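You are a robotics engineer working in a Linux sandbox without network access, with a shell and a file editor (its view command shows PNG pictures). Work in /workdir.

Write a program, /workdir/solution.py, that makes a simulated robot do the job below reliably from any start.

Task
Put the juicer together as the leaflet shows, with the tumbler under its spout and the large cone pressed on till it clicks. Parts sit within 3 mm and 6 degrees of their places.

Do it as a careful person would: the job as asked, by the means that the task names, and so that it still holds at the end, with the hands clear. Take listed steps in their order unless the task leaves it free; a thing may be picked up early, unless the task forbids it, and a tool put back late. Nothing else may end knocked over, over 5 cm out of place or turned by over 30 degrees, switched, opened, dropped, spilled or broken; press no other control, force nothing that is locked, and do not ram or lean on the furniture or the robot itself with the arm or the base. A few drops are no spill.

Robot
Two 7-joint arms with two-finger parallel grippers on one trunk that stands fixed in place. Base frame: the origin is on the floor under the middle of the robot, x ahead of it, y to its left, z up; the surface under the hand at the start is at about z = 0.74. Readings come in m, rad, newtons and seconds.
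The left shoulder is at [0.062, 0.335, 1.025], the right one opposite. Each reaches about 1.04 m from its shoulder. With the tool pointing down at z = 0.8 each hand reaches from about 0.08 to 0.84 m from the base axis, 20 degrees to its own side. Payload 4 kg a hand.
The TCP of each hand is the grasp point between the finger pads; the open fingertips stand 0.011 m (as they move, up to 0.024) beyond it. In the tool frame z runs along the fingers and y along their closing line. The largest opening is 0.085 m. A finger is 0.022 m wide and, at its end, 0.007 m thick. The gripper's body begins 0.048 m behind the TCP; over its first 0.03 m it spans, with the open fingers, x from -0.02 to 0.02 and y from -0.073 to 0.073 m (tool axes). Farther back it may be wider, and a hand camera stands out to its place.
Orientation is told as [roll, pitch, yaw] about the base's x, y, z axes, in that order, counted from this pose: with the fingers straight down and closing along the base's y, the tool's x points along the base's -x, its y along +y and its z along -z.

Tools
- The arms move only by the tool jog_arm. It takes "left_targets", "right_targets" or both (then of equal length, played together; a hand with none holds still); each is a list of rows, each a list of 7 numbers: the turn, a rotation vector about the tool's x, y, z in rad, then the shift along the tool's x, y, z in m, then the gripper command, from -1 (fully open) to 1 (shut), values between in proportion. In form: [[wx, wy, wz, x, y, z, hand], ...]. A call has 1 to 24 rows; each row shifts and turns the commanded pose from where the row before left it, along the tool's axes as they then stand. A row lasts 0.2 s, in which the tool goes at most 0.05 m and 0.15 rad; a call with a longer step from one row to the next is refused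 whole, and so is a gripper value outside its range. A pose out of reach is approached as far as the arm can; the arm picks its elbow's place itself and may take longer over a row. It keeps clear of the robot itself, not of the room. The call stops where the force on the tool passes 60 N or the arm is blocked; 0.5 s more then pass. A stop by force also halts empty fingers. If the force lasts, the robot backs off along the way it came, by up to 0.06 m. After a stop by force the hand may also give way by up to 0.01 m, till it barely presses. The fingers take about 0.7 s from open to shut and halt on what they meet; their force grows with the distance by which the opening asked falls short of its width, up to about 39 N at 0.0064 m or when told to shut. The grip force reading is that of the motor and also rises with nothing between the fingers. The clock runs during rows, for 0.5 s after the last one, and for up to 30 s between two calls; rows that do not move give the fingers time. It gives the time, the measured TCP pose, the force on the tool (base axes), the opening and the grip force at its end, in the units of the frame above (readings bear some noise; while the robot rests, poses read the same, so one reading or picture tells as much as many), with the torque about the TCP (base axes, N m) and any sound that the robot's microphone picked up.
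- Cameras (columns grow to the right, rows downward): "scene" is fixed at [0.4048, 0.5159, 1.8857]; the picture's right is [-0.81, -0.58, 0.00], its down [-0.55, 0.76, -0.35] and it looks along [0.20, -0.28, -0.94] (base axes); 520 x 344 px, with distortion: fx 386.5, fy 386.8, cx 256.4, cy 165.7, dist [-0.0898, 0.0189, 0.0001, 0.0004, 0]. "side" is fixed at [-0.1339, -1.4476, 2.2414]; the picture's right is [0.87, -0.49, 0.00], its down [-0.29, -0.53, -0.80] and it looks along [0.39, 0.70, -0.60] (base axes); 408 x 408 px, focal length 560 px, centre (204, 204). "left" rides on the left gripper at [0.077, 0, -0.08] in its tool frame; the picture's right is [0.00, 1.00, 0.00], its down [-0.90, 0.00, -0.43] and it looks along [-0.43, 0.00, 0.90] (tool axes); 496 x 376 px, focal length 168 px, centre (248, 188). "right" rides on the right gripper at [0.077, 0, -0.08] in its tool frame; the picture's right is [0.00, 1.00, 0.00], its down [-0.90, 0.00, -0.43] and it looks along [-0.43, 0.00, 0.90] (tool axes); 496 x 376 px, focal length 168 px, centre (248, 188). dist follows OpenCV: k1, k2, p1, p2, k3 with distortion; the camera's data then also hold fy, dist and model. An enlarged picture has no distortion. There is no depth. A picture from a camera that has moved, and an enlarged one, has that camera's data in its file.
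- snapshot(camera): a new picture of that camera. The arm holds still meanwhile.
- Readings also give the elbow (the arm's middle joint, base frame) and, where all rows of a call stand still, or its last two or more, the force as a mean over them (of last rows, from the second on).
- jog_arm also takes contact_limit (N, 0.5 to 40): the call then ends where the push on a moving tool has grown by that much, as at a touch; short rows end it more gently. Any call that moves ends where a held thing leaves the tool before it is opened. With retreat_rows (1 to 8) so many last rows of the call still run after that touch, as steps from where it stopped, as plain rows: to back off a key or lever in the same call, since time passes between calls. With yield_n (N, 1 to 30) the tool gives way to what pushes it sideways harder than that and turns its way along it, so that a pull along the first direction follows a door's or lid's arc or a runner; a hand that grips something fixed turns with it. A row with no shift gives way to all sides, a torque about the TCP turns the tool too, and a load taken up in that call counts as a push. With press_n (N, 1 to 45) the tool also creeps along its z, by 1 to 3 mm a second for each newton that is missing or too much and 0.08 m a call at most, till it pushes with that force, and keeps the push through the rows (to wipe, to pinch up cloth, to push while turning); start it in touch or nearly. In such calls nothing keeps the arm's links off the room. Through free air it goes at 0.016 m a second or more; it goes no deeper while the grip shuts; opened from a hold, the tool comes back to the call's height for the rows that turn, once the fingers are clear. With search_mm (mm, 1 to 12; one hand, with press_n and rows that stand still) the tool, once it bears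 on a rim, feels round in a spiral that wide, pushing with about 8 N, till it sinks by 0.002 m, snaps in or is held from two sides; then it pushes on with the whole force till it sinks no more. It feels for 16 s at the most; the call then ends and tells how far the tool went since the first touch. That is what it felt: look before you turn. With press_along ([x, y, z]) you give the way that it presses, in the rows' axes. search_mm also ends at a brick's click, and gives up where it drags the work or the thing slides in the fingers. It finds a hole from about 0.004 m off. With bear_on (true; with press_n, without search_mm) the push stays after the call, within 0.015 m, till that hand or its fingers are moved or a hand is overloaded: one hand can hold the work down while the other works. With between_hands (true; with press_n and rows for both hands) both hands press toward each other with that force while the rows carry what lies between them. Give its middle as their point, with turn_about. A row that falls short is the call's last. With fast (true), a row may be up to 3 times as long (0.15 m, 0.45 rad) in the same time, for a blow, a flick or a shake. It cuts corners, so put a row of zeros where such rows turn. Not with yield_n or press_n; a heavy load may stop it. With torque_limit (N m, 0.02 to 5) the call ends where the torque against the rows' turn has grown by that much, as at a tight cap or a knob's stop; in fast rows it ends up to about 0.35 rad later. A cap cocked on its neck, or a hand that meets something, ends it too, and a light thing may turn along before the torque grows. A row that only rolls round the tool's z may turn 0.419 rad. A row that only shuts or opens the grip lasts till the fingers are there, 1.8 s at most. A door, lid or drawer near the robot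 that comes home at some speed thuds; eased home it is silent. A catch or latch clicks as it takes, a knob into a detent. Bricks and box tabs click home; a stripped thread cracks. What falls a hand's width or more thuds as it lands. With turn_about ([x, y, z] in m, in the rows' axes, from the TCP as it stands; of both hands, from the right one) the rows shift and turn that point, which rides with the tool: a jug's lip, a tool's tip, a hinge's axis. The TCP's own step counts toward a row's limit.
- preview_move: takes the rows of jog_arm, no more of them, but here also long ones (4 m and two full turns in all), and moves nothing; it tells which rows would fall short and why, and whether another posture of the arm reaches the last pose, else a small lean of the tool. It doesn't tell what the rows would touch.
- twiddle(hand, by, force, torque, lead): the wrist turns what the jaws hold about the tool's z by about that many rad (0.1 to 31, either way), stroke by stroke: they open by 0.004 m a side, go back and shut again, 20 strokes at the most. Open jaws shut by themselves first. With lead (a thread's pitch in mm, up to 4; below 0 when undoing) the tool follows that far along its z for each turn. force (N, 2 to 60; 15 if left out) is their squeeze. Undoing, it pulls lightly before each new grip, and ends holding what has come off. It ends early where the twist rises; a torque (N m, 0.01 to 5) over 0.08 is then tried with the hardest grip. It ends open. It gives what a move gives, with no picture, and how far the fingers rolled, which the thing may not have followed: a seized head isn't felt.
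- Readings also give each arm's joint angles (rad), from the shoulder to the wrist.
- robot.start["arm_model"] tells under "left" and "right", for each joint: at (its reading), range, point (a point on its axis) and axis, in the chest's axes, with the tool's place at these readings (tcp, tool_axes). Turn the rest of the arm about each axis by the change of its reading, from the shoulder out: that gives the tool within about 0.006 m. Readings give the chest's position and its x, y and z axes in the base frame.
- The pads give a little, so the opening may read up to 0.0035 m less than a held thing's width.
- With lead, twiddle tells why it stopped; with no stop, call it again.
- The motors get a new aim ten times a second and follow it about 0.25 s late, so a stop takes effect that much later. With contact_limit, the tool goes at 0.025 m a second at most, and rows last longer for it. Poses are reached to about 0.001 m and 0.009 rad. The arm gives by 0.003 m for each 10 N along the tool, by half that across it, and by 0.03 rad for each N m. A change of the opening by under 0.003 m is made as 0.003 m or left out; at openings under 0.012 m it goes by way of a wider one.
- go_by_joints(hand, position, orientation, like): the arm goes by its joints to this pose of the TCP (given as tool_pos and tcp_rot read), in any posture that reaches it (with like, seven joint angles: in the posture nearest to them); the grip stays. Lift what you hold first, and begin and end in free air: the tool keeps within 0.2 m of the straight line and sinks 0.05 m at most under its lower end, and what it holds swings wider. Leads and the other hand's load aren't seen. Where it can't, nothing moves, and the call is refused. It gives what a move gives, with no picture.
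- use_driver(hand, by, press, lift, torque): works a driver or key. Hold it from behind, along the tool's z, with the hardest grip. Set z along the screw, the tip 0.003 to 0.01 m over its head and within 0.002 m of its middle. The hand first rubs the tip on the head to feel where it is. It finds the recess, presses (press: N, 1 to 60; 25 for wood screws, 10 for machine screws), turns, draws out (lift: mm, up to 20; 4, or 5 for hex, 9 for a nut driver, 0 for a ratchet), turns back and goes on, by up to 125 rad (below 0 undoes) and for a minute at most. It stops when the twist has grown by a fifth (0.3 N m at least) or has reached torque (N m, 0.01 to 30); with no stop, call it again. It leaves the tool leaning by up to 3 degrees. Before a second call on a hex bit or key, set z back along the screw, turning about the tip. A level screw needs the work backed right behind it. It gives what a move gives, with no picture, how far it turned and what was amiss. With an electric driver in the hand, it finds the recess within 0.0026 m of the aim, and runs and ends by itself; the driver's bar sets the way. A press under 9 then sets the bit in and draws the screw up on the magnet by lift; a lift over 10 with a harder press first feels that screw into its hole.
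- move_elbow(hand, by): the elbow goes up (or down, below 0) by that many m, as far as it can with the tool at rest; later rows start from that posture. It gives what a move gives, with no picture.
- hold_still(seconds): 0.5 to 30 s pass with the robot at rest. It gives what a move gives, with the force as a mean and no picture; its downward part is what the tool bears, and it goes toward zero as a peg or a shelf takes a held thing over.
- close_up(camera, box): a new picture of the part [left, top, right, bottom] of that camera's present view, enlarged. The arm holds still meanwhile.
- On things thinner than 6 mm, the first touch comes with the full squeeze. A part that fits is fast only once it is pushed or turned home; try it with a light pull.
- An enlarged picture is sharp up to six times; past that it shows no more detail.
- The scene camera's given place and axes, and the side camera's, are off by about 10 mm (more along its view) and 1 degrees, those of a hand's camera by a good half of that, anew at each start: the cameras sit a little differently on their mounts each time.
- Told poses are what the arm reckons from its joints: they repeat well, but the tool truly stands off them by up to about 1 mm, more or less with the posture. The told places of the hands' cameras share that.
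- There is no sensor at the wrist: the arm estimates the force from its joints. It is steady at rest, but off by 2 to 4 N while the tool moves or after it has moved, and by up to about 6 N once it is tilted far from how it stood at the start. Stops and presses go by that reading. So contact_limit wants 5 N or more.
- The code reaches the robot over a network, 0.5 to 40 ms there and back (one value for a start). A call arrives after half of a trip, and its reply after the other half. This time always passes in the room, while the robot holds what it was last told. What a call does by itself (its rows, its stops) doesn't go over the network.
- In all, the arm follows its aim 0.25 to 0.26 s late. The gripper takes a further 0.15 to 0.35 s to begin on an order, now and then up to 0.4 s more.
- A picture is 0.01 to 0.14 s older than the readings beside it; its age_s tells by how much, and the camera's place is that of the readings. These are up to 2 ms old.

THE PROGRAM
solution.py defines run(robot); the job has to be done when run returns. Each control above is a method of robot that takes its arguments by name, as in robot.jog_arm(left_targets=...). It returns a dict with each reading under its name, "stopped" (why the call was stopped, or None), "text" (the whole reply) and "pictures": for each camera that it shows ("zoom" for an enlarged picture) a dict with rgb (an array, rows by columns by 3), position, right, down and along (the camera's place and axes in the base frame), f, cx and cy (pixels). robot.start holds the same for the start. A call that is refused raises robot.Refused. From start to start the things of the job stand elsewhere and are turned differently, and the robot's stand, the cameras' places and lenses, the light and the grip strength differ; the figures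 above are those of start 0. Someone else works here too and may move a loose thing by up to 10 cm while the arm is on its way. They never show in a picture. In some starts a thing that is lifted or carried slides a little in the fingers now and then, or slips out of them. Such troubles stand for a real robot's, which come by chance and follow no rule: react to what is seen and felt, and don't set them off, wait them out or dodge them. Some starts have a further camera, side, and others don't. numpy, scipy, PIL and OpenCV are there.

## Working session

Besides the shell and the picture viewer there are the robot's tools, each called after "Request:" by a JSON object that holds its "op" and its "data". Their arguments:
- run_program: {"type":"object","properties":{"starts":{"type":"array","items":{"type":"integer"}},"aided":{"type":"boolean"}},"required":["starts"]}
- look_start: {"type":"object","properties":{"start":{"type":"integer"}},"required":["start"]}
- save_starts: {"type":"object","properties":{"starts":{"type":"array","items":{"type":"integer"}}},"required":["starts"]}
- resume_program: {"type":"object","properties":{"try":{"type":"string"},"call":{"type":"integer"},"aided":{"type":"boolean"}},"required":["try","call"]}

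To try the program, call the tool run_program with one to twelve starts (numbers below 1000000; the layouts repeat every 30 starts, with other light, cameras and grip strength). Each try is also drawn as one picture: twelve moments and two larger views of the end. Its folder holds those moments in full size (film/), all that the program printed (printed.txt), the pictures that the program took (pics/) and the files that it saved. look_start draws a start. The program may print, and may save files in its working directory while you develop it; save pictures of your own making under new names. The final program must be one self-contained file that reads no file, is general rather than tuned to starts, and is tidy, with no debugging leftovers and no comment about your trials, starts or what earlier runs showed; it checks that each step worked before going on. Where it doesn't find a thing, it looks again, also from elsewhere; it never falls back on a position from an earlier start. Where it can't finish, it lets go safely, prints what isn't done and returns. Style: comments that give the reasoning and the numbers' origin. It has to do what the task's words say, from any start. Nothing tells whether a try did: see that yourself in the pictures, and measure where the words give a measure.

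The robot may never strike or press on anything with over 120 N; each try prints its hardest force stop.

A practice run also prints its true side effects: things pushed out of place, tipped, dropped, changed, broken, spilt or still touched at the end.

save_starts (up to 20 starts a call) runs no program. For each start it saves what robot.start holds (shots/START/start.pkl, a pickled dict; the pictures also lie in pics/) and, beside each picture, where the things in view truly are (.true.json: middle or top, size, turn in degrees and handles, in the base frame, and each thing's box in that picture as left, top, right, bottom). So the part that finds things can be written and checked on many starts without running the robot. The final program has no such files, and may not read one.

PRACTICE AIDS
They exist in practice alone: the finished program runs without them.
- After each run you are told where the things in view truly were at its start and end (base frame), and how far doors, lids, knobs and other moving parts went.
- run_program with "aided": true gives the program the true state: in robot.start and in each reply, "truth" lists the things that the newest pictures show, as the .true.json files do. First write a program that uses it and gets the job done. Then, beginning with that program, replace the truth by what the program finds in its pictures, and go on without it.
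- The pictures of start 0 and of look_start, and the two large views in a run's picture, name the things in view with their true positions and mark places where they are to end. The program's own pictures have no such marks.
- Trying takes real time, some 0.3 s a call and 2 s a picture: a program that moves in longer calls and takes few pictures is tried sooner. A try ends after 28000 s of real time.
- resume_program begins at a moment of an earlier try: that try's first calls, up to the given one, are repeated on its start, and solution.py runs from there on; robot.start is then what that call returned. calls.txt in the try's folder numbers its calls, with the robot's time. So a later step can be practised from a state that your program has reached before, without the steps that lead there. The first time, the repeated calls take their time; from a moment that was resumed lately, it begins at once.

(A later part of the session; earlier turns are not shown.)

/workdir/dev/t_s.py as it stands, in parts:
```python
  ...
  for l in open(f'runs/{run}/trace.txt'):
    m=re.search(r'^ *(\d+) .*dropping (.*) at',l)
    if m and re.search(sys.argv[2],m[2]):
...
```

Request:
{"op": "run_program", "data": {"starts": [74,62,64,65,68,69,70,72], "aided": true}}

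```text
start 74: the program ran to its end; ended at 1366 s after 688 calls; force stops 0; side effects: none; picture: runs/023_start74/film.png
truly, at the start (base frame, m): juicer base middle [0.672, 0.149, 0.8], turned -86.0 degrees; drip block middle [0.497, 0.303, 0.748], turned 48.0 degrees; amber tumbler middle [0.725, -0.22, 0.774], turned 167.0 degrees; drive shaft middle [0.473, -0.028, 0.777], turned -84.0 degrees; juice bowl middle [0.696, 0.358, 0.764], turned -112.0 degrees; pulp strainer middle [0.807, -0.063, 0.76], turned 180.0 degrees; small cone middle [0.533, 0.45, 0.764], turned 32.0 degrees; dust cover middle [0.664, 0.573, 0.78], turned 117.0 degrees; large cone middle [0.64, -0.014, 0.771], turned 146.0 degrees; shaft stand middle [0.473, -0.028, 0.749], turned -84.0 degrees
truly, at the end (base frame, m): juicer base middle [0.726, 0.144, 0.8], turned -80.0 degrees; drip block middle [0.654, 0.131, 0.762], turned -80.0 degrees; amber tumbler middle [0.653, 0.131, 0.804], turned -175.0 degrees; drive shaft middle [0.762, 0.15, 0.878], turned -79.0 degrees; juice bowl middle [0.745, 0.147, 0.869], turned -79.0 degrees; pulp strainer middle [0.76, 0.15, 0.89], turned -140.0 degrees; small cone middle [0.762, 0.15, 0.9], turned -79.0 degrees; dust cover middle [0.761, 0.151, 0.936], turned 112.0 degrees; large cone middle [0.762, 0.15, 0.907], turned -50.0 degrees

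start 62: the program ran to its end; ended at 645 s after 212 calls; force stops 0; side effects: none; picture: runs/023_start62/film.png
truly, at the start (base frame, m): juicer base middle [0.671, 0.075, 0.8], turned -95.0 degrees; drip block middle [0.49, -0.015, 0.748], turned 29.0 degrees; amber tumbler middle [0.574, -0.263, 0.774], turned -75.0 degrees; drive shaft middle [0.468, -0.165, 0.777], turned -101.0 degrees; juice bowl middle [0.735, 0.264, 0.764], turned -118.0 degrees; pulp strainer middle [0.717, -0.096, 0.76], turned -93.0 degrees; small cone middle [0.412, 0.292, 0.764], turned -115.0 degrees; dust cover middle [0.747, 0.469, 0.78], turned -35.0 degrees; large cone middle [0.7, -0.254, 0.771], turned 33.0 degrees; shaft stand middle [0.468, -0.165, 0.749], turned -101.0 degrees
truly, at the end (base frame, m): juicer base middle [0.751, 0.084, 0.8], turned -94.0 degrees; drip block middle [0.5, 0.091, 0.767], turned -120.0 degrees; amber tumbler middle [0.574, -0.263, 0.774], turned -75.0 degrees; drive shaft middle [0.468, -0.165, 0.777], turned -101.0 degrees; juice bowl middle [0.735, 0.264, 0.764], turned -118.0 degrees; pulp strainer middle [0.717, -0.096, 0.76], turned -93.0 degrees; small cone middle [0.412, 0.292, 0.764], turned -115.0 degrees; dust cover middle [0.747, 0.469, 0.78], turned -35.0 degrees; large cone middle [0.7, -0.254, 0.771], turned 33.0 degrees
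Stopped: the block could not be put in its place. Not in place: block, tumbler, shaft, bowl, strainer, small cone, large cone, cover

start 64: the program ran to its end; ended at 1311 s after 688 calls; force stops 0; side effects: none; picture: runs/023_start64/film.png
truly, at the start (base frame, m): juicer base middle [0.622, -0.004, 0.8], turned -93.0 degrees; drip block middle [0.429, 0.0, 0.748], turned -79.0 degrees; amber tumbler middle [0.602, -0.164, 0.774], turned -102.0 degrees; drive shaft middle [0.612, -0.325, 0.777], turned -94.0 degrees; juice bowl middle [0.692, 0.183, 0.764], turned -120.0 degrees; pulp strainer middle [0.744, -0.191, 0.76], turned -12.0 degrees; small cone middle [0.434, 0.227, 0.764], turned -104.0 degrees; dust cover middle [0.687, 0.392, 0.78], turned 24.0 degrees; large cone middle [0.44, -0.209, 0.771], turned -162.0 degrees; shaft stand middle [0.612, -0.325, 0.749], turned -94.0 degrees
truly, at the end (base frame, m): juicer base middle [0.603, -0.039, 0.8], turned -98.0 degrees; drip block middle [0.53, -0.028, 0.762], turned -98.0 degrees; amber tumbler middle [0.531, -0.027, 0.804], turned 59.0 degrees; drive shaft middle [0.638, -0.043, 0.878], turned -103.0 degrees; juice bowl middle [0.622, -0.042, 0.869], turned -96.0 degrees; pulp strainer middle [0.638, -0.043, 0.89], turned 8.0 degrees; small cone middle [0.638, -0.043, 0.9], turned -170.0 degrees; dust cover middle [0.687, 0.392, 0.78], turned 24.0 degrees; large cone middle [0.463, -0.273, 0.761], turned -150.0 degrees; shaft stand middle [0.602, -0.323, 0.749], turned -105.0 degrees
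Stopped: the large cone could not be put in its place. Not in place: large cone, cover

start 65: the program ran to its end; ended at 988 s after 571 calls; force stops 0; side effects: none; picture: runs/023_start65/film.png
truly, at the start (base frame, m): juicer base middle [0.681, 0.087, 0.8], turned -76.0 degrees; drip block middle [0.463, 0.199, 0.748], turned -14.0 degrees; amber tumbler middle [0.411, 0.023, 0.774], turned 50.0 degrees; drive shaft middle [0.506, -0.15, 0.777], turned -66.0 degrees; juice bowl middle [0.603, 0.287, 0.764], turned -95.0 degrees; pulp strainer middle [0.724, -0.129, 0.76], turned -100.0 degrees; small cone middle [0.429, 0.334, 0.764], turned -4.0 degrees; dust cover middle [0.563, 0.459, 0.78], turned -74.0 degrees; large cone middle [0.538, -0.331, 0.771], turned 22.0 degrees; shaft stand middle [0.506, -0.15, 0.749], turned -66.0 degrees
truly, at the end (base frame, m): juicer base middle [0.718, 0.107, 0.8], turned -75.0 degrees; drip block middle [0.645, 0.089, 0.762], turned -75.0 degrees; amber tumbler middle [0.646, 0.089, 0.804], turned 72.0 degrees; drive shaft middle [0.753, 0.117, 0.878], turned -15.0 degrees; juice bowl middle [0.736, 0.112, 0.869], turned -76.0 degrees; pulp strainer middle [0.752, 0.116, 0.89], turned -85.0 degrees; small cone middle [0.753, 0.116, 0.9], turned -74.0 degrees; dust cover middle [0.751, 0.116, 0.936], turned -44.0 degrees; large cone middle [0.753, 0.116, 0.907], turned 49.0 degrees

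start 68: the program ran to its end; ended at 1307 s after 647 calls; force stops 0; side effects: none; picture: runs/023_start68/film.png
truly, at the start (base frame, m): juicer base middle [0.683, 0.139, 0.8], turned -88.0 degrees; drip block middle [0.433, 0.408, 0.748], turned 3.0 degrees; amber tumbler middle [0.536, -0.212, 0.774], turned 105.0 degrees; drive shaft middle [0.587, -0.027, 0.777], turned -88.0 degrees; juice bowl middle [0.701, 0.325, 0.764], turned -111.0 degrees; pulp strainer middle [0.786, -0.123, 0.76], turned 57.0 degrees; small cone middle [0.452, 0.164, 0.764], turned -18.0 degrees; dust cover middle [0.686, 0.549, 0.78], turned 173.0 degrees; large cone middle [0.73, -0.334, 0.771], turned 122.0 degrees; shaft stand middle [0.587, -0.027, 0.749], turned -88.0 degrees
truly, at the end (base frame, m): juicer base middle [0.68, 0.169, 0.8], turned -86.0 degrees; drip block middle [0.605, 0.162, 0.762], turned -86.0 degrees; amber tumbler middle [0.607, 0.161, 0.804], turned 113.0 degrees; drive shaft middle [0.715, 0.171, 0.878], turned -86.0 degrees; juice bowl middle [0.7, 0.169, 0.869], turned -86.0 degrees; pulp strainer middle [0.716, 0.169, 0.89], turned 61.0 degrees; small cone middle [0.715, 0.171, 0.9], turned -86.0 degrees; dust cover middle [0.686, 0.549, 0.78], turned 173.0 degrees; large cone middle [0.916, -0.249, 0.761], turned 137.0 degrees
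Stopped: the large cone could not be put in its place. Not in place: large cone, cover

start 69: the program ran to its end; ended at 1138 s after 608 calls; force stops 0; side effects: none; picture: runs/023_start69/film.png
truly, at the start (base frame, m): juicer base middle [0.609, 0.11, 0.8], turned -92.0 degrees; drip block middle [0.47, 0.245, 0.748], turned -57.0 degrees; amber tumbler middle [0.784, 0.133, 0.774], turned 26.0 degrees; drive shaft middle [0.63, -0.077, 0.777], turned -85.0 degrees; juice bowl middle [0.694, 0.297, 0.764], turned -114.0 degrees; pulp strainer middle [0.773, -0.132, 0.76], turned -82.0 degrees; small cone middle [0.442, 0.388, 0.764], turned 31.0 degrees; dust cover middle [0.631, 0.538, 0.78], turned -178.0 degrees; large cone middle [0.459, -0.145, 0.771], turned -73.0 degrees; shaft stand middle [0.63, -0.077, 0.749], turned -85.0 degrees
truly, at the end (base frame, m): juicer base middle [0.551, 0.147, 0.8], turned -83.0 degrees; drip block middle [0.477, 0.138, 0.762], turned -83.0 degrees; amber tumbler middle [0.478, 0.138, 0.804], turned 64.0 degrees; drive shaft middle [0.587, 0.151, 0.878], turned -23.0 degrees; juice bowl middle [0.57, 0.149, 0.869], turned -83.0 degrees; pulp strainer middle [0.586, 0.152, 0.89], turned -60.0 degrees; small cone middle [0.587, 0.151, 0.9], turned 97.0 degrees; dust cover middle [0.586, 0.153, 0.936], turned 144.0 degrees; large cone middle [0.587, 0.151, 0.907], turned -37.0 degrees

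start 70: the program ran to its end; ended at 1126 s after 596 calls; force stops 0; side effects: none; picture: runs/023_start70/film.png
truly, at the start (base frame, m): juicer base middle [0.64, 0.121, 0.8], turned -94.0 degrees; drip block middle [0.395, 0.303, 0.748], turned -81.0 degrees; amber tumbler middle [0.719, -0.303, 0.774], turned -108.0 degrees; drive shaft middle [0.409, 0.006, 0.777], turned -132.0 degrees; juice bowl middle [0.688, 0.324, 0.764], turned -111.0 degrees; pulp strainer middle [0.723, -0.124, 0.76], turned 29.0 degrees; small cone middle [0.427, 0.393, 0.764], turned 131.0 degrees; dust cover middle [0.687, 0.56, 0.78], turned -93.0 degrees; large cone middle [0.407, -0.18, 0.771], turned 158.0 degrees; shaft stand middle [0.409, 0.006, 0.749], turned -132.0 degrees
truly, at the end (base frame, m): juicer base middle [0.615, 0.162, 0.8], turned -92.0 degrees; drip block middle [0.54, 0.164, 0.762], turned -92.0 degrees; amber tumbler middle [0.54, 0.164, 0.804], turned -64.0 degrees; drive shaft middle [0.651, 0.161, 0.878], turned -96.0 degrees; juice bowl middle [0.635, 0.162, 0.869], turned -92.0 degrees; pulp strainer middle [0.651, 0.161, 0.89], turned 42.0 degrees; small cone middle [0.651, 0.161, 0.9], turned -157.0 degrees; dust cover middle [0.687, 0.56, 0.78], turned -93.0 degrees; large cone middle [0.54, -0.074, 0.761], turned 53.0 degrees
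Stopped: the large cone could not be put in its place. Not in place: large cone, cover

start 72: the program ran to its end; ended at 628 s after 199 calls; force stops 0; side effects: none; picture: runs/023_start72/film.png
truly, at the start (base frame, m): juicer base middle [0.469, 0.124, 0.8], turned -109.0 degrees; drip block middle [0.623, 0.391, 0.748], turned 121.0 degrees; amber tumbler middle [0.57, -0.111, 0.774], turned -89.0 degrees; drive shaft middle [0.563, -0.305, 0.777], turned -84.0 degrees; juice bowl middle [0.726, 0.172, 0.764], turned -118.0 degrees; pulp strainer middle [0.721, -0.292, 0.76], turned 145.0 degrees; small cone middle [0.533, 0.365, 0.764], turned -89.0 degrees; dust cover middle [0.766, 0.398, 0.78], turned -81.0 degrees; large cone middle [0.407, -0.349, 0.771], turned -154.0 degrees; shaft stand middle [0.563, -0.305, 0.749], turned -84.0 degrees
truly, at the end (base frame, m): juicer base middle [0.469, 0.124, 0.8], turned -109.0 degrees; drip block middle [0.62, 0.452, 0.767], turned -90.0 degrees; amber tumbler middle [0.57, -0.111, 0.774], turned -89.0 degrees; drive shaft middle [0.563, -0.305, 0.777], turned -84.0 degrees; juice bowl middle [0.726, 0.172, 0.764], turned -118.0 degrees; pulp strainer middle [0.721, -0.292, 0.76], turned 145.0 degrees; small cone middle [0.533, 0.365, 0.764], turned -89.0 degrees; dust cover middle [0.766, 0.398, 0.78], turned -81.0 degrees; large cone middle [0.407, -0.349, 0.771], turned -154.0 degrees; shaft stand middle [0.563, -0.305, 0.749], turned -84.0 degrees
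Stopped: the block could not be put in its place. Not in place: block, tumbler, shaft, bowl, strainer, small cone, large cone, cover
```

```bash
cd /workdir; for s in 62 72 64 68 70; do echo "## $s"; python dev/sum.py 023_start$s 300 | grep -v "HEARD\|look_round\|survey\|slipped" | awk '{a[NR]=$0; if($0~/dropping/) last=NR} END{for(i=last+1;i<=last+13&&i<=NR;i++) print a[i]}' | cut -c1-120; done
```

```text
## 62
   62 [block] STOP! lies TRUE rel [221.3 60.1 0.0] yaw 120 tilt 180
   65 confirm1 base 0.09 tilt 0.0/0 err [-74.0 -15.3 0.0] yaw 5.5
   67 confirm2 base 0.10 tilt 0.0/0 err [-73.8 -16.3 0.0] yaw 7.5
   83 candidates block 1 .67/.29 z0 tilt 180.0/180 err [ 0.6 -0.5 0.0] yaw 64.0
   91 [block] plan_nudge left cost 0.0 lean 180 goal [562.3 116.1 756.0] tilt 180
   91 [block] shove block
   99 [block] shove [0.7 0.7 0.0]
   107 candidates block 1 .61/.31 z0 tilt 180.0/180 err [-1.0 -0.3 0.0] yaw 75.0
   114 [block] plan_relay left cost 5.1 lean 155 goal [504.0 96.9 766.9] tilt 90
   127 [block] set_down
   145 candidates block 1 .73/.23 z0 tilt 90.0/90 err [-0.2 -0.6 -0.1] yaw -0.4
   145 candidates block 1 .73/.26 z0.008 tilt 90.8/90 err [-0.2 -0.6 0.0] yaw -0.3
   159 candidates block 1 .57/.27 z0 tilt 90.0/90 err [ 0.9 -0.3 -0.1] yaw 0.5
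## 72
   57 [block] STOP! lies TRUE rel [ -37.6 -296.1 0.0] yaw -146 tilt 180
   69 candidates block 1 .64/.29 z0 tilt 180.0/180 err [-1.1 -0.6 0.0] yaw -29.0
   80 [block] plan_nudge left cost 0.0 lean -180 goal [633.8 460.1 756.0] tilt 180
   80 [block] shove block
   88 [block] shove [-1.3 -0.9 0.0]
   97 candidates block 1 .60/.23 z0 tilt 180.0/180 err [5.2 0.6 0.0] yaw 0.0
   104 [block] plan_relay left cost 3.7 lean -130 goal [620.0 458.0 766.9] tilt 90
   113 [block] STOP? force [-1.1 1.6 12.1] /attend:block/take:block
   115 [block] set_down
   131 candidates block 1 .65/.23 z0 tilt 90.0/90 err [ 0.7 0.1 -0.1] yaw -0.3
   131 candidates block 1 .66/.17 z0.008 tilt 90.2/90 err [ 1.1 0.2 -1.1] yaw -1.2
   145 candidates block 1 .64/.35 z0 tilt 90.0/90 err [ 2.1 1.6 -0.1] yaw 1.6
   159 candidates block 1 .53/.33 z0 tilt 90.0/90 err [ 1.4 2.2 -0.1] yaw 3.1
## 64
   445 [large cone] STOP! lies TRUE rel [-59.6 313.7 -17.0] yaw 84 tilt 115
   458 candidates large cone 1 .71 z0 tilt 104.0/115 err [-1.5 0.0 3.3]
   460 confirm1 large cone 0.51 tilt 104.0/115 err [ 0.3 -1.1 3.3]
   463 [large cone] plan_nudge right cost 0.1 lean 99 goal [ 627.6 -467.4 775.5] tilt 115
   463 [large cone] shove large cone
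   473 [large cone] shove [-0.1 0.9 0.0]
   484 candidates large cone 1 .64 z0 tilt 104.0/115 err [-0.6 -1.5 3.3]
   487 confirm1 large cone 0.52 tilt 104.0/115 err [ 0.6 -2.5 3.3]
   489 [large cone] plan_relay right cost 0.2 lean -115 goal [ 500.0 -380.1 771.8] tilt 104
   499 measure1 large cone 0.49 tilt 115.6/115 err [-0.5 -2.7 1.1]
   502 [large cone] set_down
   512 confirm1 large cone 0.53 tilt 104.0/115 err [ 1.0 -1.8 3.3]
   514 [large cone] plan_relay right cost 0.9 lean 125 goal [ 460.0 -319.9 771.8] tilt 104
## 68
   404 [large cone] STOP! lies TRUE rel [-111.3 402.3 -28.0] yaw -113 tilt 115
   424 candidates large cone 1 .65/.05 z0 tilt 104.0/115 err [-0.6 0.6 3.3]
   427 confirm1 large cone 0.46 tilt 104.0/115 err [-0.2 -0.2 3.3]
   429 [large cone] plan_nudge right cost 0.7 lean 148 goal [ 903.9 -291.7 775.4] tilt 115
   429 [large cone] shove large cone
   436 [large cone] shove [ 0.5 -1.6 0.0]
   454 candidates large cone 1 .65 z0 tilt 104.0/115 err [-0.2 -0.9 3.3]
   456 confirm1 large cone 0.39 tilt 104.0/115 err [-1.1 0.1 3.3]
   458 [large cone] plan_relay right cost 4.0 lean -115 goal [ 715.0 -296.0 771.8] tilt 104
   466 measure1 large cone 0.40 tilt 115.8/115 err [ 0.1 -2.1 1.1]
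   466 [large cone] TROUBLE in take it is not between the fingers
   485 [large cone] plan_relay right cost 4.5 lean -115 goal [ 715.0 -296.0 771.8] tilt 104
   495 measure1 large cone 0.42 tilt 115.8/115 err [ 0.4 -1.9 1.1]
## 70
   58 [block] STOP! lies TRUE rel [335.1 -48.3 0.0] yaw 17 tilt 0
   69 candidates block 1 .54/.27 z0 tilt 0.0/0 err [-1.8 -0.8 0.0] yaw 0.4
   72 [block] plan_nudge right cost 0.0 lean 0 goal [362.3 111.6 740.0] tilt 0
   72 [block] shove block
   79 [block] shove [0.2 0.4 0.0]
   88 candidates block 1 .64/.40 z0 tilt 0.0/0 err [-1.6 -0.9 0.0] yaw 0.2
   213 [bowl] STOP stopped in row 7 (left hand): the held thing left the tool; the commanded pose is now the measu
   225 candidates bowl 1 z0 tilt 0.0/0 err [-0.4 0.1 0.0] yaw 0.0
   330 [large cone] STOP! shove [-30.0 52.0 0.0]
   330 [large cone] shove base
   341 [large cone] shove [ 10.3 -14.9 0.0]
   376 [large cone] STOP stopped in row 7 (left hand): the held thing left the tool; the commanded pose is now the measu
   389 candidates large cone 1 .41 z0 tilt 104.0/115 err [-1.9 -0.5 3.3]
```

```bash
cd /workdir && t() { awk -v a=$2 -v b=$3 '$1>=a && $1<=b' runs/023_start$1/trace.txt | grep -v "examine\|unwind\|confirm1 base\|look_round" | cut -c1-5,12- | sed 's/  */ /g; s/ moved.*//' | cut -c1-110; }; t 62 127 146; echo; t 64 484 560; grep -h "lies" runs/023*/trace.txt | sed 's/.*tilt//' | tr '\n' ' '; grep -h "dropping" runs/023*/trace.txt | sed 's/.*dropping//; s/ at.*//' | tr '\n' ','
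```

```text
 127 fit check_hold1 block 0.60 tilt 179.8/180 err [-0.0 -0.4 0.2] yaw -57.5
 127 set_down 
 129 fit check_hold1 block 0.81 tilt 89.8/90 err [ 0.0 -0.7 -0.8] yaw -85.9
 131 lower -0.3 F [ 1.3 1.4 -0.9] 
 145 candidates block 1 .73/.23 z0 tilt 90.0/90 err [-0.2 -0.6 -0.1] yaw -0.4
 145 candidates block 1 .73/.26 z0.008 tilt 90.8/90 err [-0.2 -0.6 0.0] yaw -0.3
 145 survey left

 484 candidates large cone 1 .64 z0 tilt 104.0/115 err [-0.6 -1.5 3.3]
 487 fit confirm1 large cone 0.52 tilt 104.0/115 err [ 0.6 -2.5 3.3]
 489 fit confirm2 large cone 0.85 tilt 115.6/115 err [ 0.6 -0.8 -0.6]
 489 misfit 57.35 
 489 plan_relay right cost 0.2 lean -115 goal [ 500.0 -380.1 771.8] tilt 104
 489 take right lean -115/1
 492 fit measure1 large cone 0.60 tilt 115.6/115 err [ 0.2 -2.3 1.1]
 499 fit measure1 large cone 0.49 tilt 115.6/115 err [-0.5 -2.7 1.1]
 500 take gap 56.7
 502 fit check_hold1 large cone 0.83 tilt 115.2/115 err [-0.1 -0.2 -0.3]
 502 set_down 
 504 fit check_hold1 large cone 0.86 tilt 104.3/104 err [-0.4 -0.0 0.2]
 506 lower -1.6 F [ 0.5 -0.1 -0.5] 
 512 fit confirm1 large cone 0.53 tilt 104.0/115 err [ 1.0 -1.8 3.3]
 514 fit confirm2 large cone 0.87 tilt 115.8/115 err [ 0.7 -0.5 -0.6]
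 514 misfit 51.07 
 514 plan_relay right cost 0.9 lean 125 goal [ 460.0 -319.9 771.8] tilt 104
 514 take right lean 125/9
 518 fit measure1 large cone 0.63 tilt 115.8/115 err [ 0.6 -0.5 1.0]
 523 fit measure1 large cone 0.63 tilt 115.8/115 err [-0.1 -0.7 1.0]
 524 take gap 58.0
 526 fit check_hold1 large cone 0.74 tilt 126.7/115 err [ 1.5 -3.1 -22.8]
 526 set_down 
 529 fit check_hold1 large cone 0.71 tilt 103.9/93 err [ 0.5 -6.5 -20.9]
 531 lower -11.7 F [-1.6 0.8 -0.8] 
 538 fit confirm1 large cone 0.53 tilt 104.0/115 err [0.0 0.5 3.3]
 541 fit confirm2 large cone 0.89 tilt 115.9/115 err [ 0.7 -0.7 0.6]
 541 misfit 47.09 
 541 plan_relay right cost 0.3 lean 100 goal [ 445.0 -284.0 771.8] tilt 104
 541 take right lean 100/-16
 544 fit measure1 large cone 0.64 tilt 115.9/115 err [ 0.9 -0.9 1.0]
 551 fit measure1 large cone 0.62 tilt 115.9/115 err [ 0.6 -0.9 1.0]
 552 take gap 56.7
 554 fit check_hold1 large cone 0.79 tilt 116.5/115 err [-0.8 0.2 -0.7]
 554 set_down 
 556 fit check_hold1 large cone 0.80 tilt 103.8/103 err [-0.3 0.1 -1.2]
 558 lower -2.4 F [-0.7 1.5 -0.7] 
 180  87  115  0  0  87  115  90  102  0  180  90  0  block, tumbler, large cone, block, small cone, tumbler, large cone, shaft, small cone, block, block, shaft, large cone,
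```

```bash
cd /workdir && wc -l src/*.py && cat build.sh && cat src/s1_geom.py
```

```text
  220 src/s1_geom.py
  123 src/s2_shapes.py
  242 src/s2_view.py
  240 src/s3_arm.py
  152 src/s4_plan.py
  262 src/s5_job.py
  367 src/s6_job.py
 1606 total
#!/bin/bash
# build.sh [dev ["victims list" count lo hi seed]]
cd /workdir
cat src/s[1-9]_*.py > solution.py
[ "$1" = dev ] && cat dev/truth.py dev/spy.py dev/hooks.py dev/trace.py >> solution.py
[ -n "$2" ] && echo "_VICTIMS='$2'.split(','); _COUNT=$3; _RANGE=($4,$5); _SEED=${6:-0}" >> solution.py && cat dev/sab.py >> solution.py
python -m py_compile solution.py && wc -l solution.py
"""Assemble the citrus juicer in the order of its leaflet."""
from collections import namedtuple
from contextlib import suppress
from dataclasses import dataclass, replace
from functools import cached_property
from itertools import islice, product

import cv2
import numpy as np

TABLE = 0.74
WORKTOP = np.array([0.62, 0.08, TABLE])     # middle of the area that the two hands serve
INNER = (0.2, 0.4)                          # half the size of its part that is clear of edges, leaflet and crockery
SKIM = 0.008                                # a part carried this low over the table lands upright if it slips
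TOPPLED = 0.8                               # tilt from which a part counts as lying
UP = np.array([0.0, 0.0, 1.0])
DOWNWARD = np.diag([-1.0, 1.0, -1.0])   # the tool's axes at roll = pitch = yaw = 0


class Trouble(Exception):
    """A step did not go as planned. The caller may look again and retry."""


class BadSeat(Trouble):
    """What a part was to go on is not as it should be."""


class DeadEnd(Trouble):
    """All that could be tried for a step was tried."""


# ---------------------------------------------------------------- frames (4 x 4 matrices)

def rot(vector):
    return cv2.Rodrigues(np.asarray(vector, float))[0]


def rotvec(matrix):
    """Rotation vector of a matrix; exact for tiny angles too, which OpenCV rounds to zero."""
    skew = np.array([matrix[2, 1] - matrix[1, 2], matrix[0, 2] - matrix[2, 0], matrix[1, 0] - matrix[0, 1]]) / 2
    sine, cosine = np.linalg.norm(skew), (np.trace(matrix) - 1) / 2
    if cosine < -0.99:
        return cv2.Rodrigues(np.ascontiguousarray(matrix))[0].ravel()
    return skew * np.arctan2(sine, cosine) / max(sine, 1e-12)


def frame(position=(0, 0, 0), axes=np.eye(3)):
    result = np.eye(4)
    result[:3, :3], result[:3, 3] = axes, position
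    return result


def upright(x, y, z=TABLE, yaw=0.0):
    return frame((x, y, z), rot(UP * yaw))


def spin(angle):
    return upright(0, 0, 0, angle)


def shifted(pose, vector):
    return frame(vector) @ pose


def raised(pose, height):
    return shifted(pose, UP * height)


def inv(pose):
    return frame(-pose[:3, :3].T @ pose[:3, 3], pose[:3, :3].T)


def apply(pose, points):
    return np.asarray(points, float) @ pose[:3, :3].T + pose[:3, 3]


def tool_axes(yaw, lean):
    """Fingers leaning about their closing line; a positive lean puts the camera on the upper side."""
    return rot(UP * yaw) @ rot([0, lean, 0]) @ DOWNWARD


def wrap(angle, period=2 * np.pi):
    return (angle + period / 2) % period - period / 2


def yaw_of(pose):
    return np.arctan2(pose[1, 0] - pose[0, 1], pose[0, 0] + pose[1, 1])


def tilt_of(pose):
    return np.arccos(np.clip(pose[2, 2], -1, 1))


def apart(a, b):
    return np.linalg.norm(a[:3, 3] - b[:3, 3])


def angle_between(a, b):
    return np.linalg.norm(rotvec(a[:3, :3].T @ b[:3, :3]))


def blend(a, b, count, turn=None):
    """Poses from a (left out) to b. Tilt and yaw change separately, the yaw by `turn` if given."""
    yaw_a, yaw_b = yaw_of(a), yaw_of(b)
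    turn = wrap(yaw_b - yaw_a) if turn is None else turn
    tilt_a, tilt_b = rotvec(a[:3, :3] @ rot(-UP * yaw_a)), rotvec(b[:3, :3] @ rot(-UP * yaw_b))
    return [frame(a[:3, 3] + s * (b[:3, 3] - a[:3, 3]), rot(tilt_a + s * (tilt_b - tilt_a)) @ rot(UP * (yaw_a + s * turn)))
            for s in np.arange(1, count + 1) / count]


def ring(radius, z, count=24):
    angle = np.arange(count) * 2 * np.pi / count
    return np.column_stack([radius * np.cos(angle), radius * np.sin(angle), np.full(count, z)])


# ---------------------------------------------------------------- the parts

@dataclass(eq=False)
class Part:
    """A part's frame lies on its axis, level with its foot; x points to the base's nose when assembled."""
    name: str
    solids: list            # (x of the centre, inner radius, outer radius, top); the first one is gripped
    seat: tuple = None      # (x, z) of its foot in the base's frame when assembled
    entry: float = 0.0      # height over the seat from which it can first touch what it goes on to
    width: float = 0.0      # between the pads
    opening: float = 0.0    # of the fingers on the way to it
    tips: float = 0.0       # height of the lowest fingertip corner over the foot
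    offset: float = 0.0     # of the grip from the axis, along the closing line
    faces: int = 0          # directions it can be gripped from; 0 if it is round there
    fits: int = 0           # turns in which it fits its seat; 0 if any turn will do
    repeats: int = 0        # turns in which it looks the same; 0 if it does in any
    topples: tuple = ()     # tilts in degrees at which it can lie on a level top
    pose: np.ndarray = None
    lost: bool = True       # the pose, if any, is only where it was last seen
    placed: bool = False

    @property
    def radius(self):
        return max(outer for x, _, outer, _ in self.solids if x == 0)

    @property
    def height(self):
        return max(top for *_, top in self.solids)

    @property
    def length(self):
        return max(x + outer for x, _, outer, _ in self.solids)

    @property
    def middle(self):
        """Centre of a ball round the part, in the base frame."""
        return apply(self.pose, [(self.length - self.radius) / 2, 0, self.height / 2])

    @property
    def extent(self):
        """Radius of that ball, roughly."""
        return max(self.length + self.radius, self.height) / 2

    @property
    def down(self):
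        """Height left over its seat at which it counts as down, given that its hold is known to a few mm."""
        return np.clip(self.entry / 2, 0.004, 0.007)

    def hull(self):
        return np.concatenate([ring(radius, z) + [x, 0, 0] for x, _, outer, top in self.solids
                               for radius, z in ((outer / 8, 0), (outer / 2, 0), (outer, 0), (outer, top))])


def make_parts():
    """Sizes were triangulated from hand-camera pictures of the parts."""
    parts = [
        Part("base", [(0, 0, 0.012, 0.120), (0, 0, 0.071, 0.100), (0, 0.060, 0.067, 0.117),
                      (0, 0, 0.080, 0.012), (0.105, 0, 0.062, 0.012)], (0, 0), 0.0, 0.023, 0.044, 0.107),
        Part("stand", [(0, 0, 0.026, 0.018)]),
        Part("block", [(0, 0, 0.036, 0.016)], (0.110, 0.014), 0.005, 0.054, 0.072, 0.0065,
             faces=4, fits=2, repeats=2, topples=(90, 180)),
        Part("tumbler", [(0, 0, 0.027, 0.068)], (0.110, 0.030), 0.0, 0.053, 0.072, 0.042, topples=(86.6,)),
        Part("shaft", [(0, 0, 0.007, 0.066)], (0, 0.105), 0.015, 0.012, 0.026, 0.030,
             faces=6, fits=6, repeats=6, topples=(90,)),
        Part("bowl", [(0, 0, 0.0165, 0.022), (0, 0.056, 0.068, 0.048), (0.085, 0, 0.018, 0.022)],
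             (0, 0.105), 0.066, 0.033, 0.048, 0.0085, fits=1, repeats=1),
        Part("strainer", [(0, 0.0605, 0.069, 0.040)], (0, 0.130), 0.041, 0.003, 0.022, 0.027, offset=0.0621),
        Part("small cone", [(0, 0, 0.021, 0.048)], (0, 0.136), 0.035, 0.042, 0.058, 0.002,
             fits=6, repeats=10, topples=(104,)),
        Part("large cone", [(0, 0, 0.029, 0.062)], (0, 0.138), 0.046, 0.058, 0.072, 0.0025, repeats=12, topples=(104,)),
        Part("cover", [(0, 0, 0.012, 0.080), (0, 0, 0.068, 0.056)], (0, 0.156), 0.042, 0.023, 0.044, 0.062),
    ]
    return {part.name: part for part in parts}


def solids_of(parts):
    """Rows of (x, y, inner radius, outer radius, top) in the base frame, each filled down to the table."""
    rows = []
    for part in (part for part in parts if part.pose is not None):
        tilt = tilt_of(part.pose)
        for x, inner, outer, top in part.solids:
            for z in (0, top / 3, 2 * top / 3, top) if tilt > 0.1 else (top,):
                centre = apply(part.pose, [x, 0, z])
                rows.append((*centre[:2], inner * np.cos(tilt), outer, centre[2] + outer * np.sin(tilt)))
    return np.array(rows).reshape(-1, 5)


def gaps(points, solids):
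    """Level and upright distance from each point to each solid; both are negative inside."""
    radius = np.hypot(points[:, 0, None] - solids[:, 0], points[:, 1, None] - solids[:, 1])
    inner = np.where(solids[:, 2] > 0, solids[:, 2], -1.0)
    return np.maximum(inner - radius, radius - solids[:, 3]), points[:, 2, None] - solids[:, 4]


def clearance(points, solids):
    if not len(solids):
        return 1.0
    level, above = gaps(points, solids)
    return np.hypot(np.maximum(level, 0), np.maximum(above, 0)).min()


def rise_to_clear(points, solids, margin):
    """How far the points have to go up to pass over the table and all solids near them."""
    level, above = gaps(points, solids)
    return max(min(margin, SKIM) + TABLE - points[:, 2].min(), margin - above[level < margin].min(initial=1.0))
```

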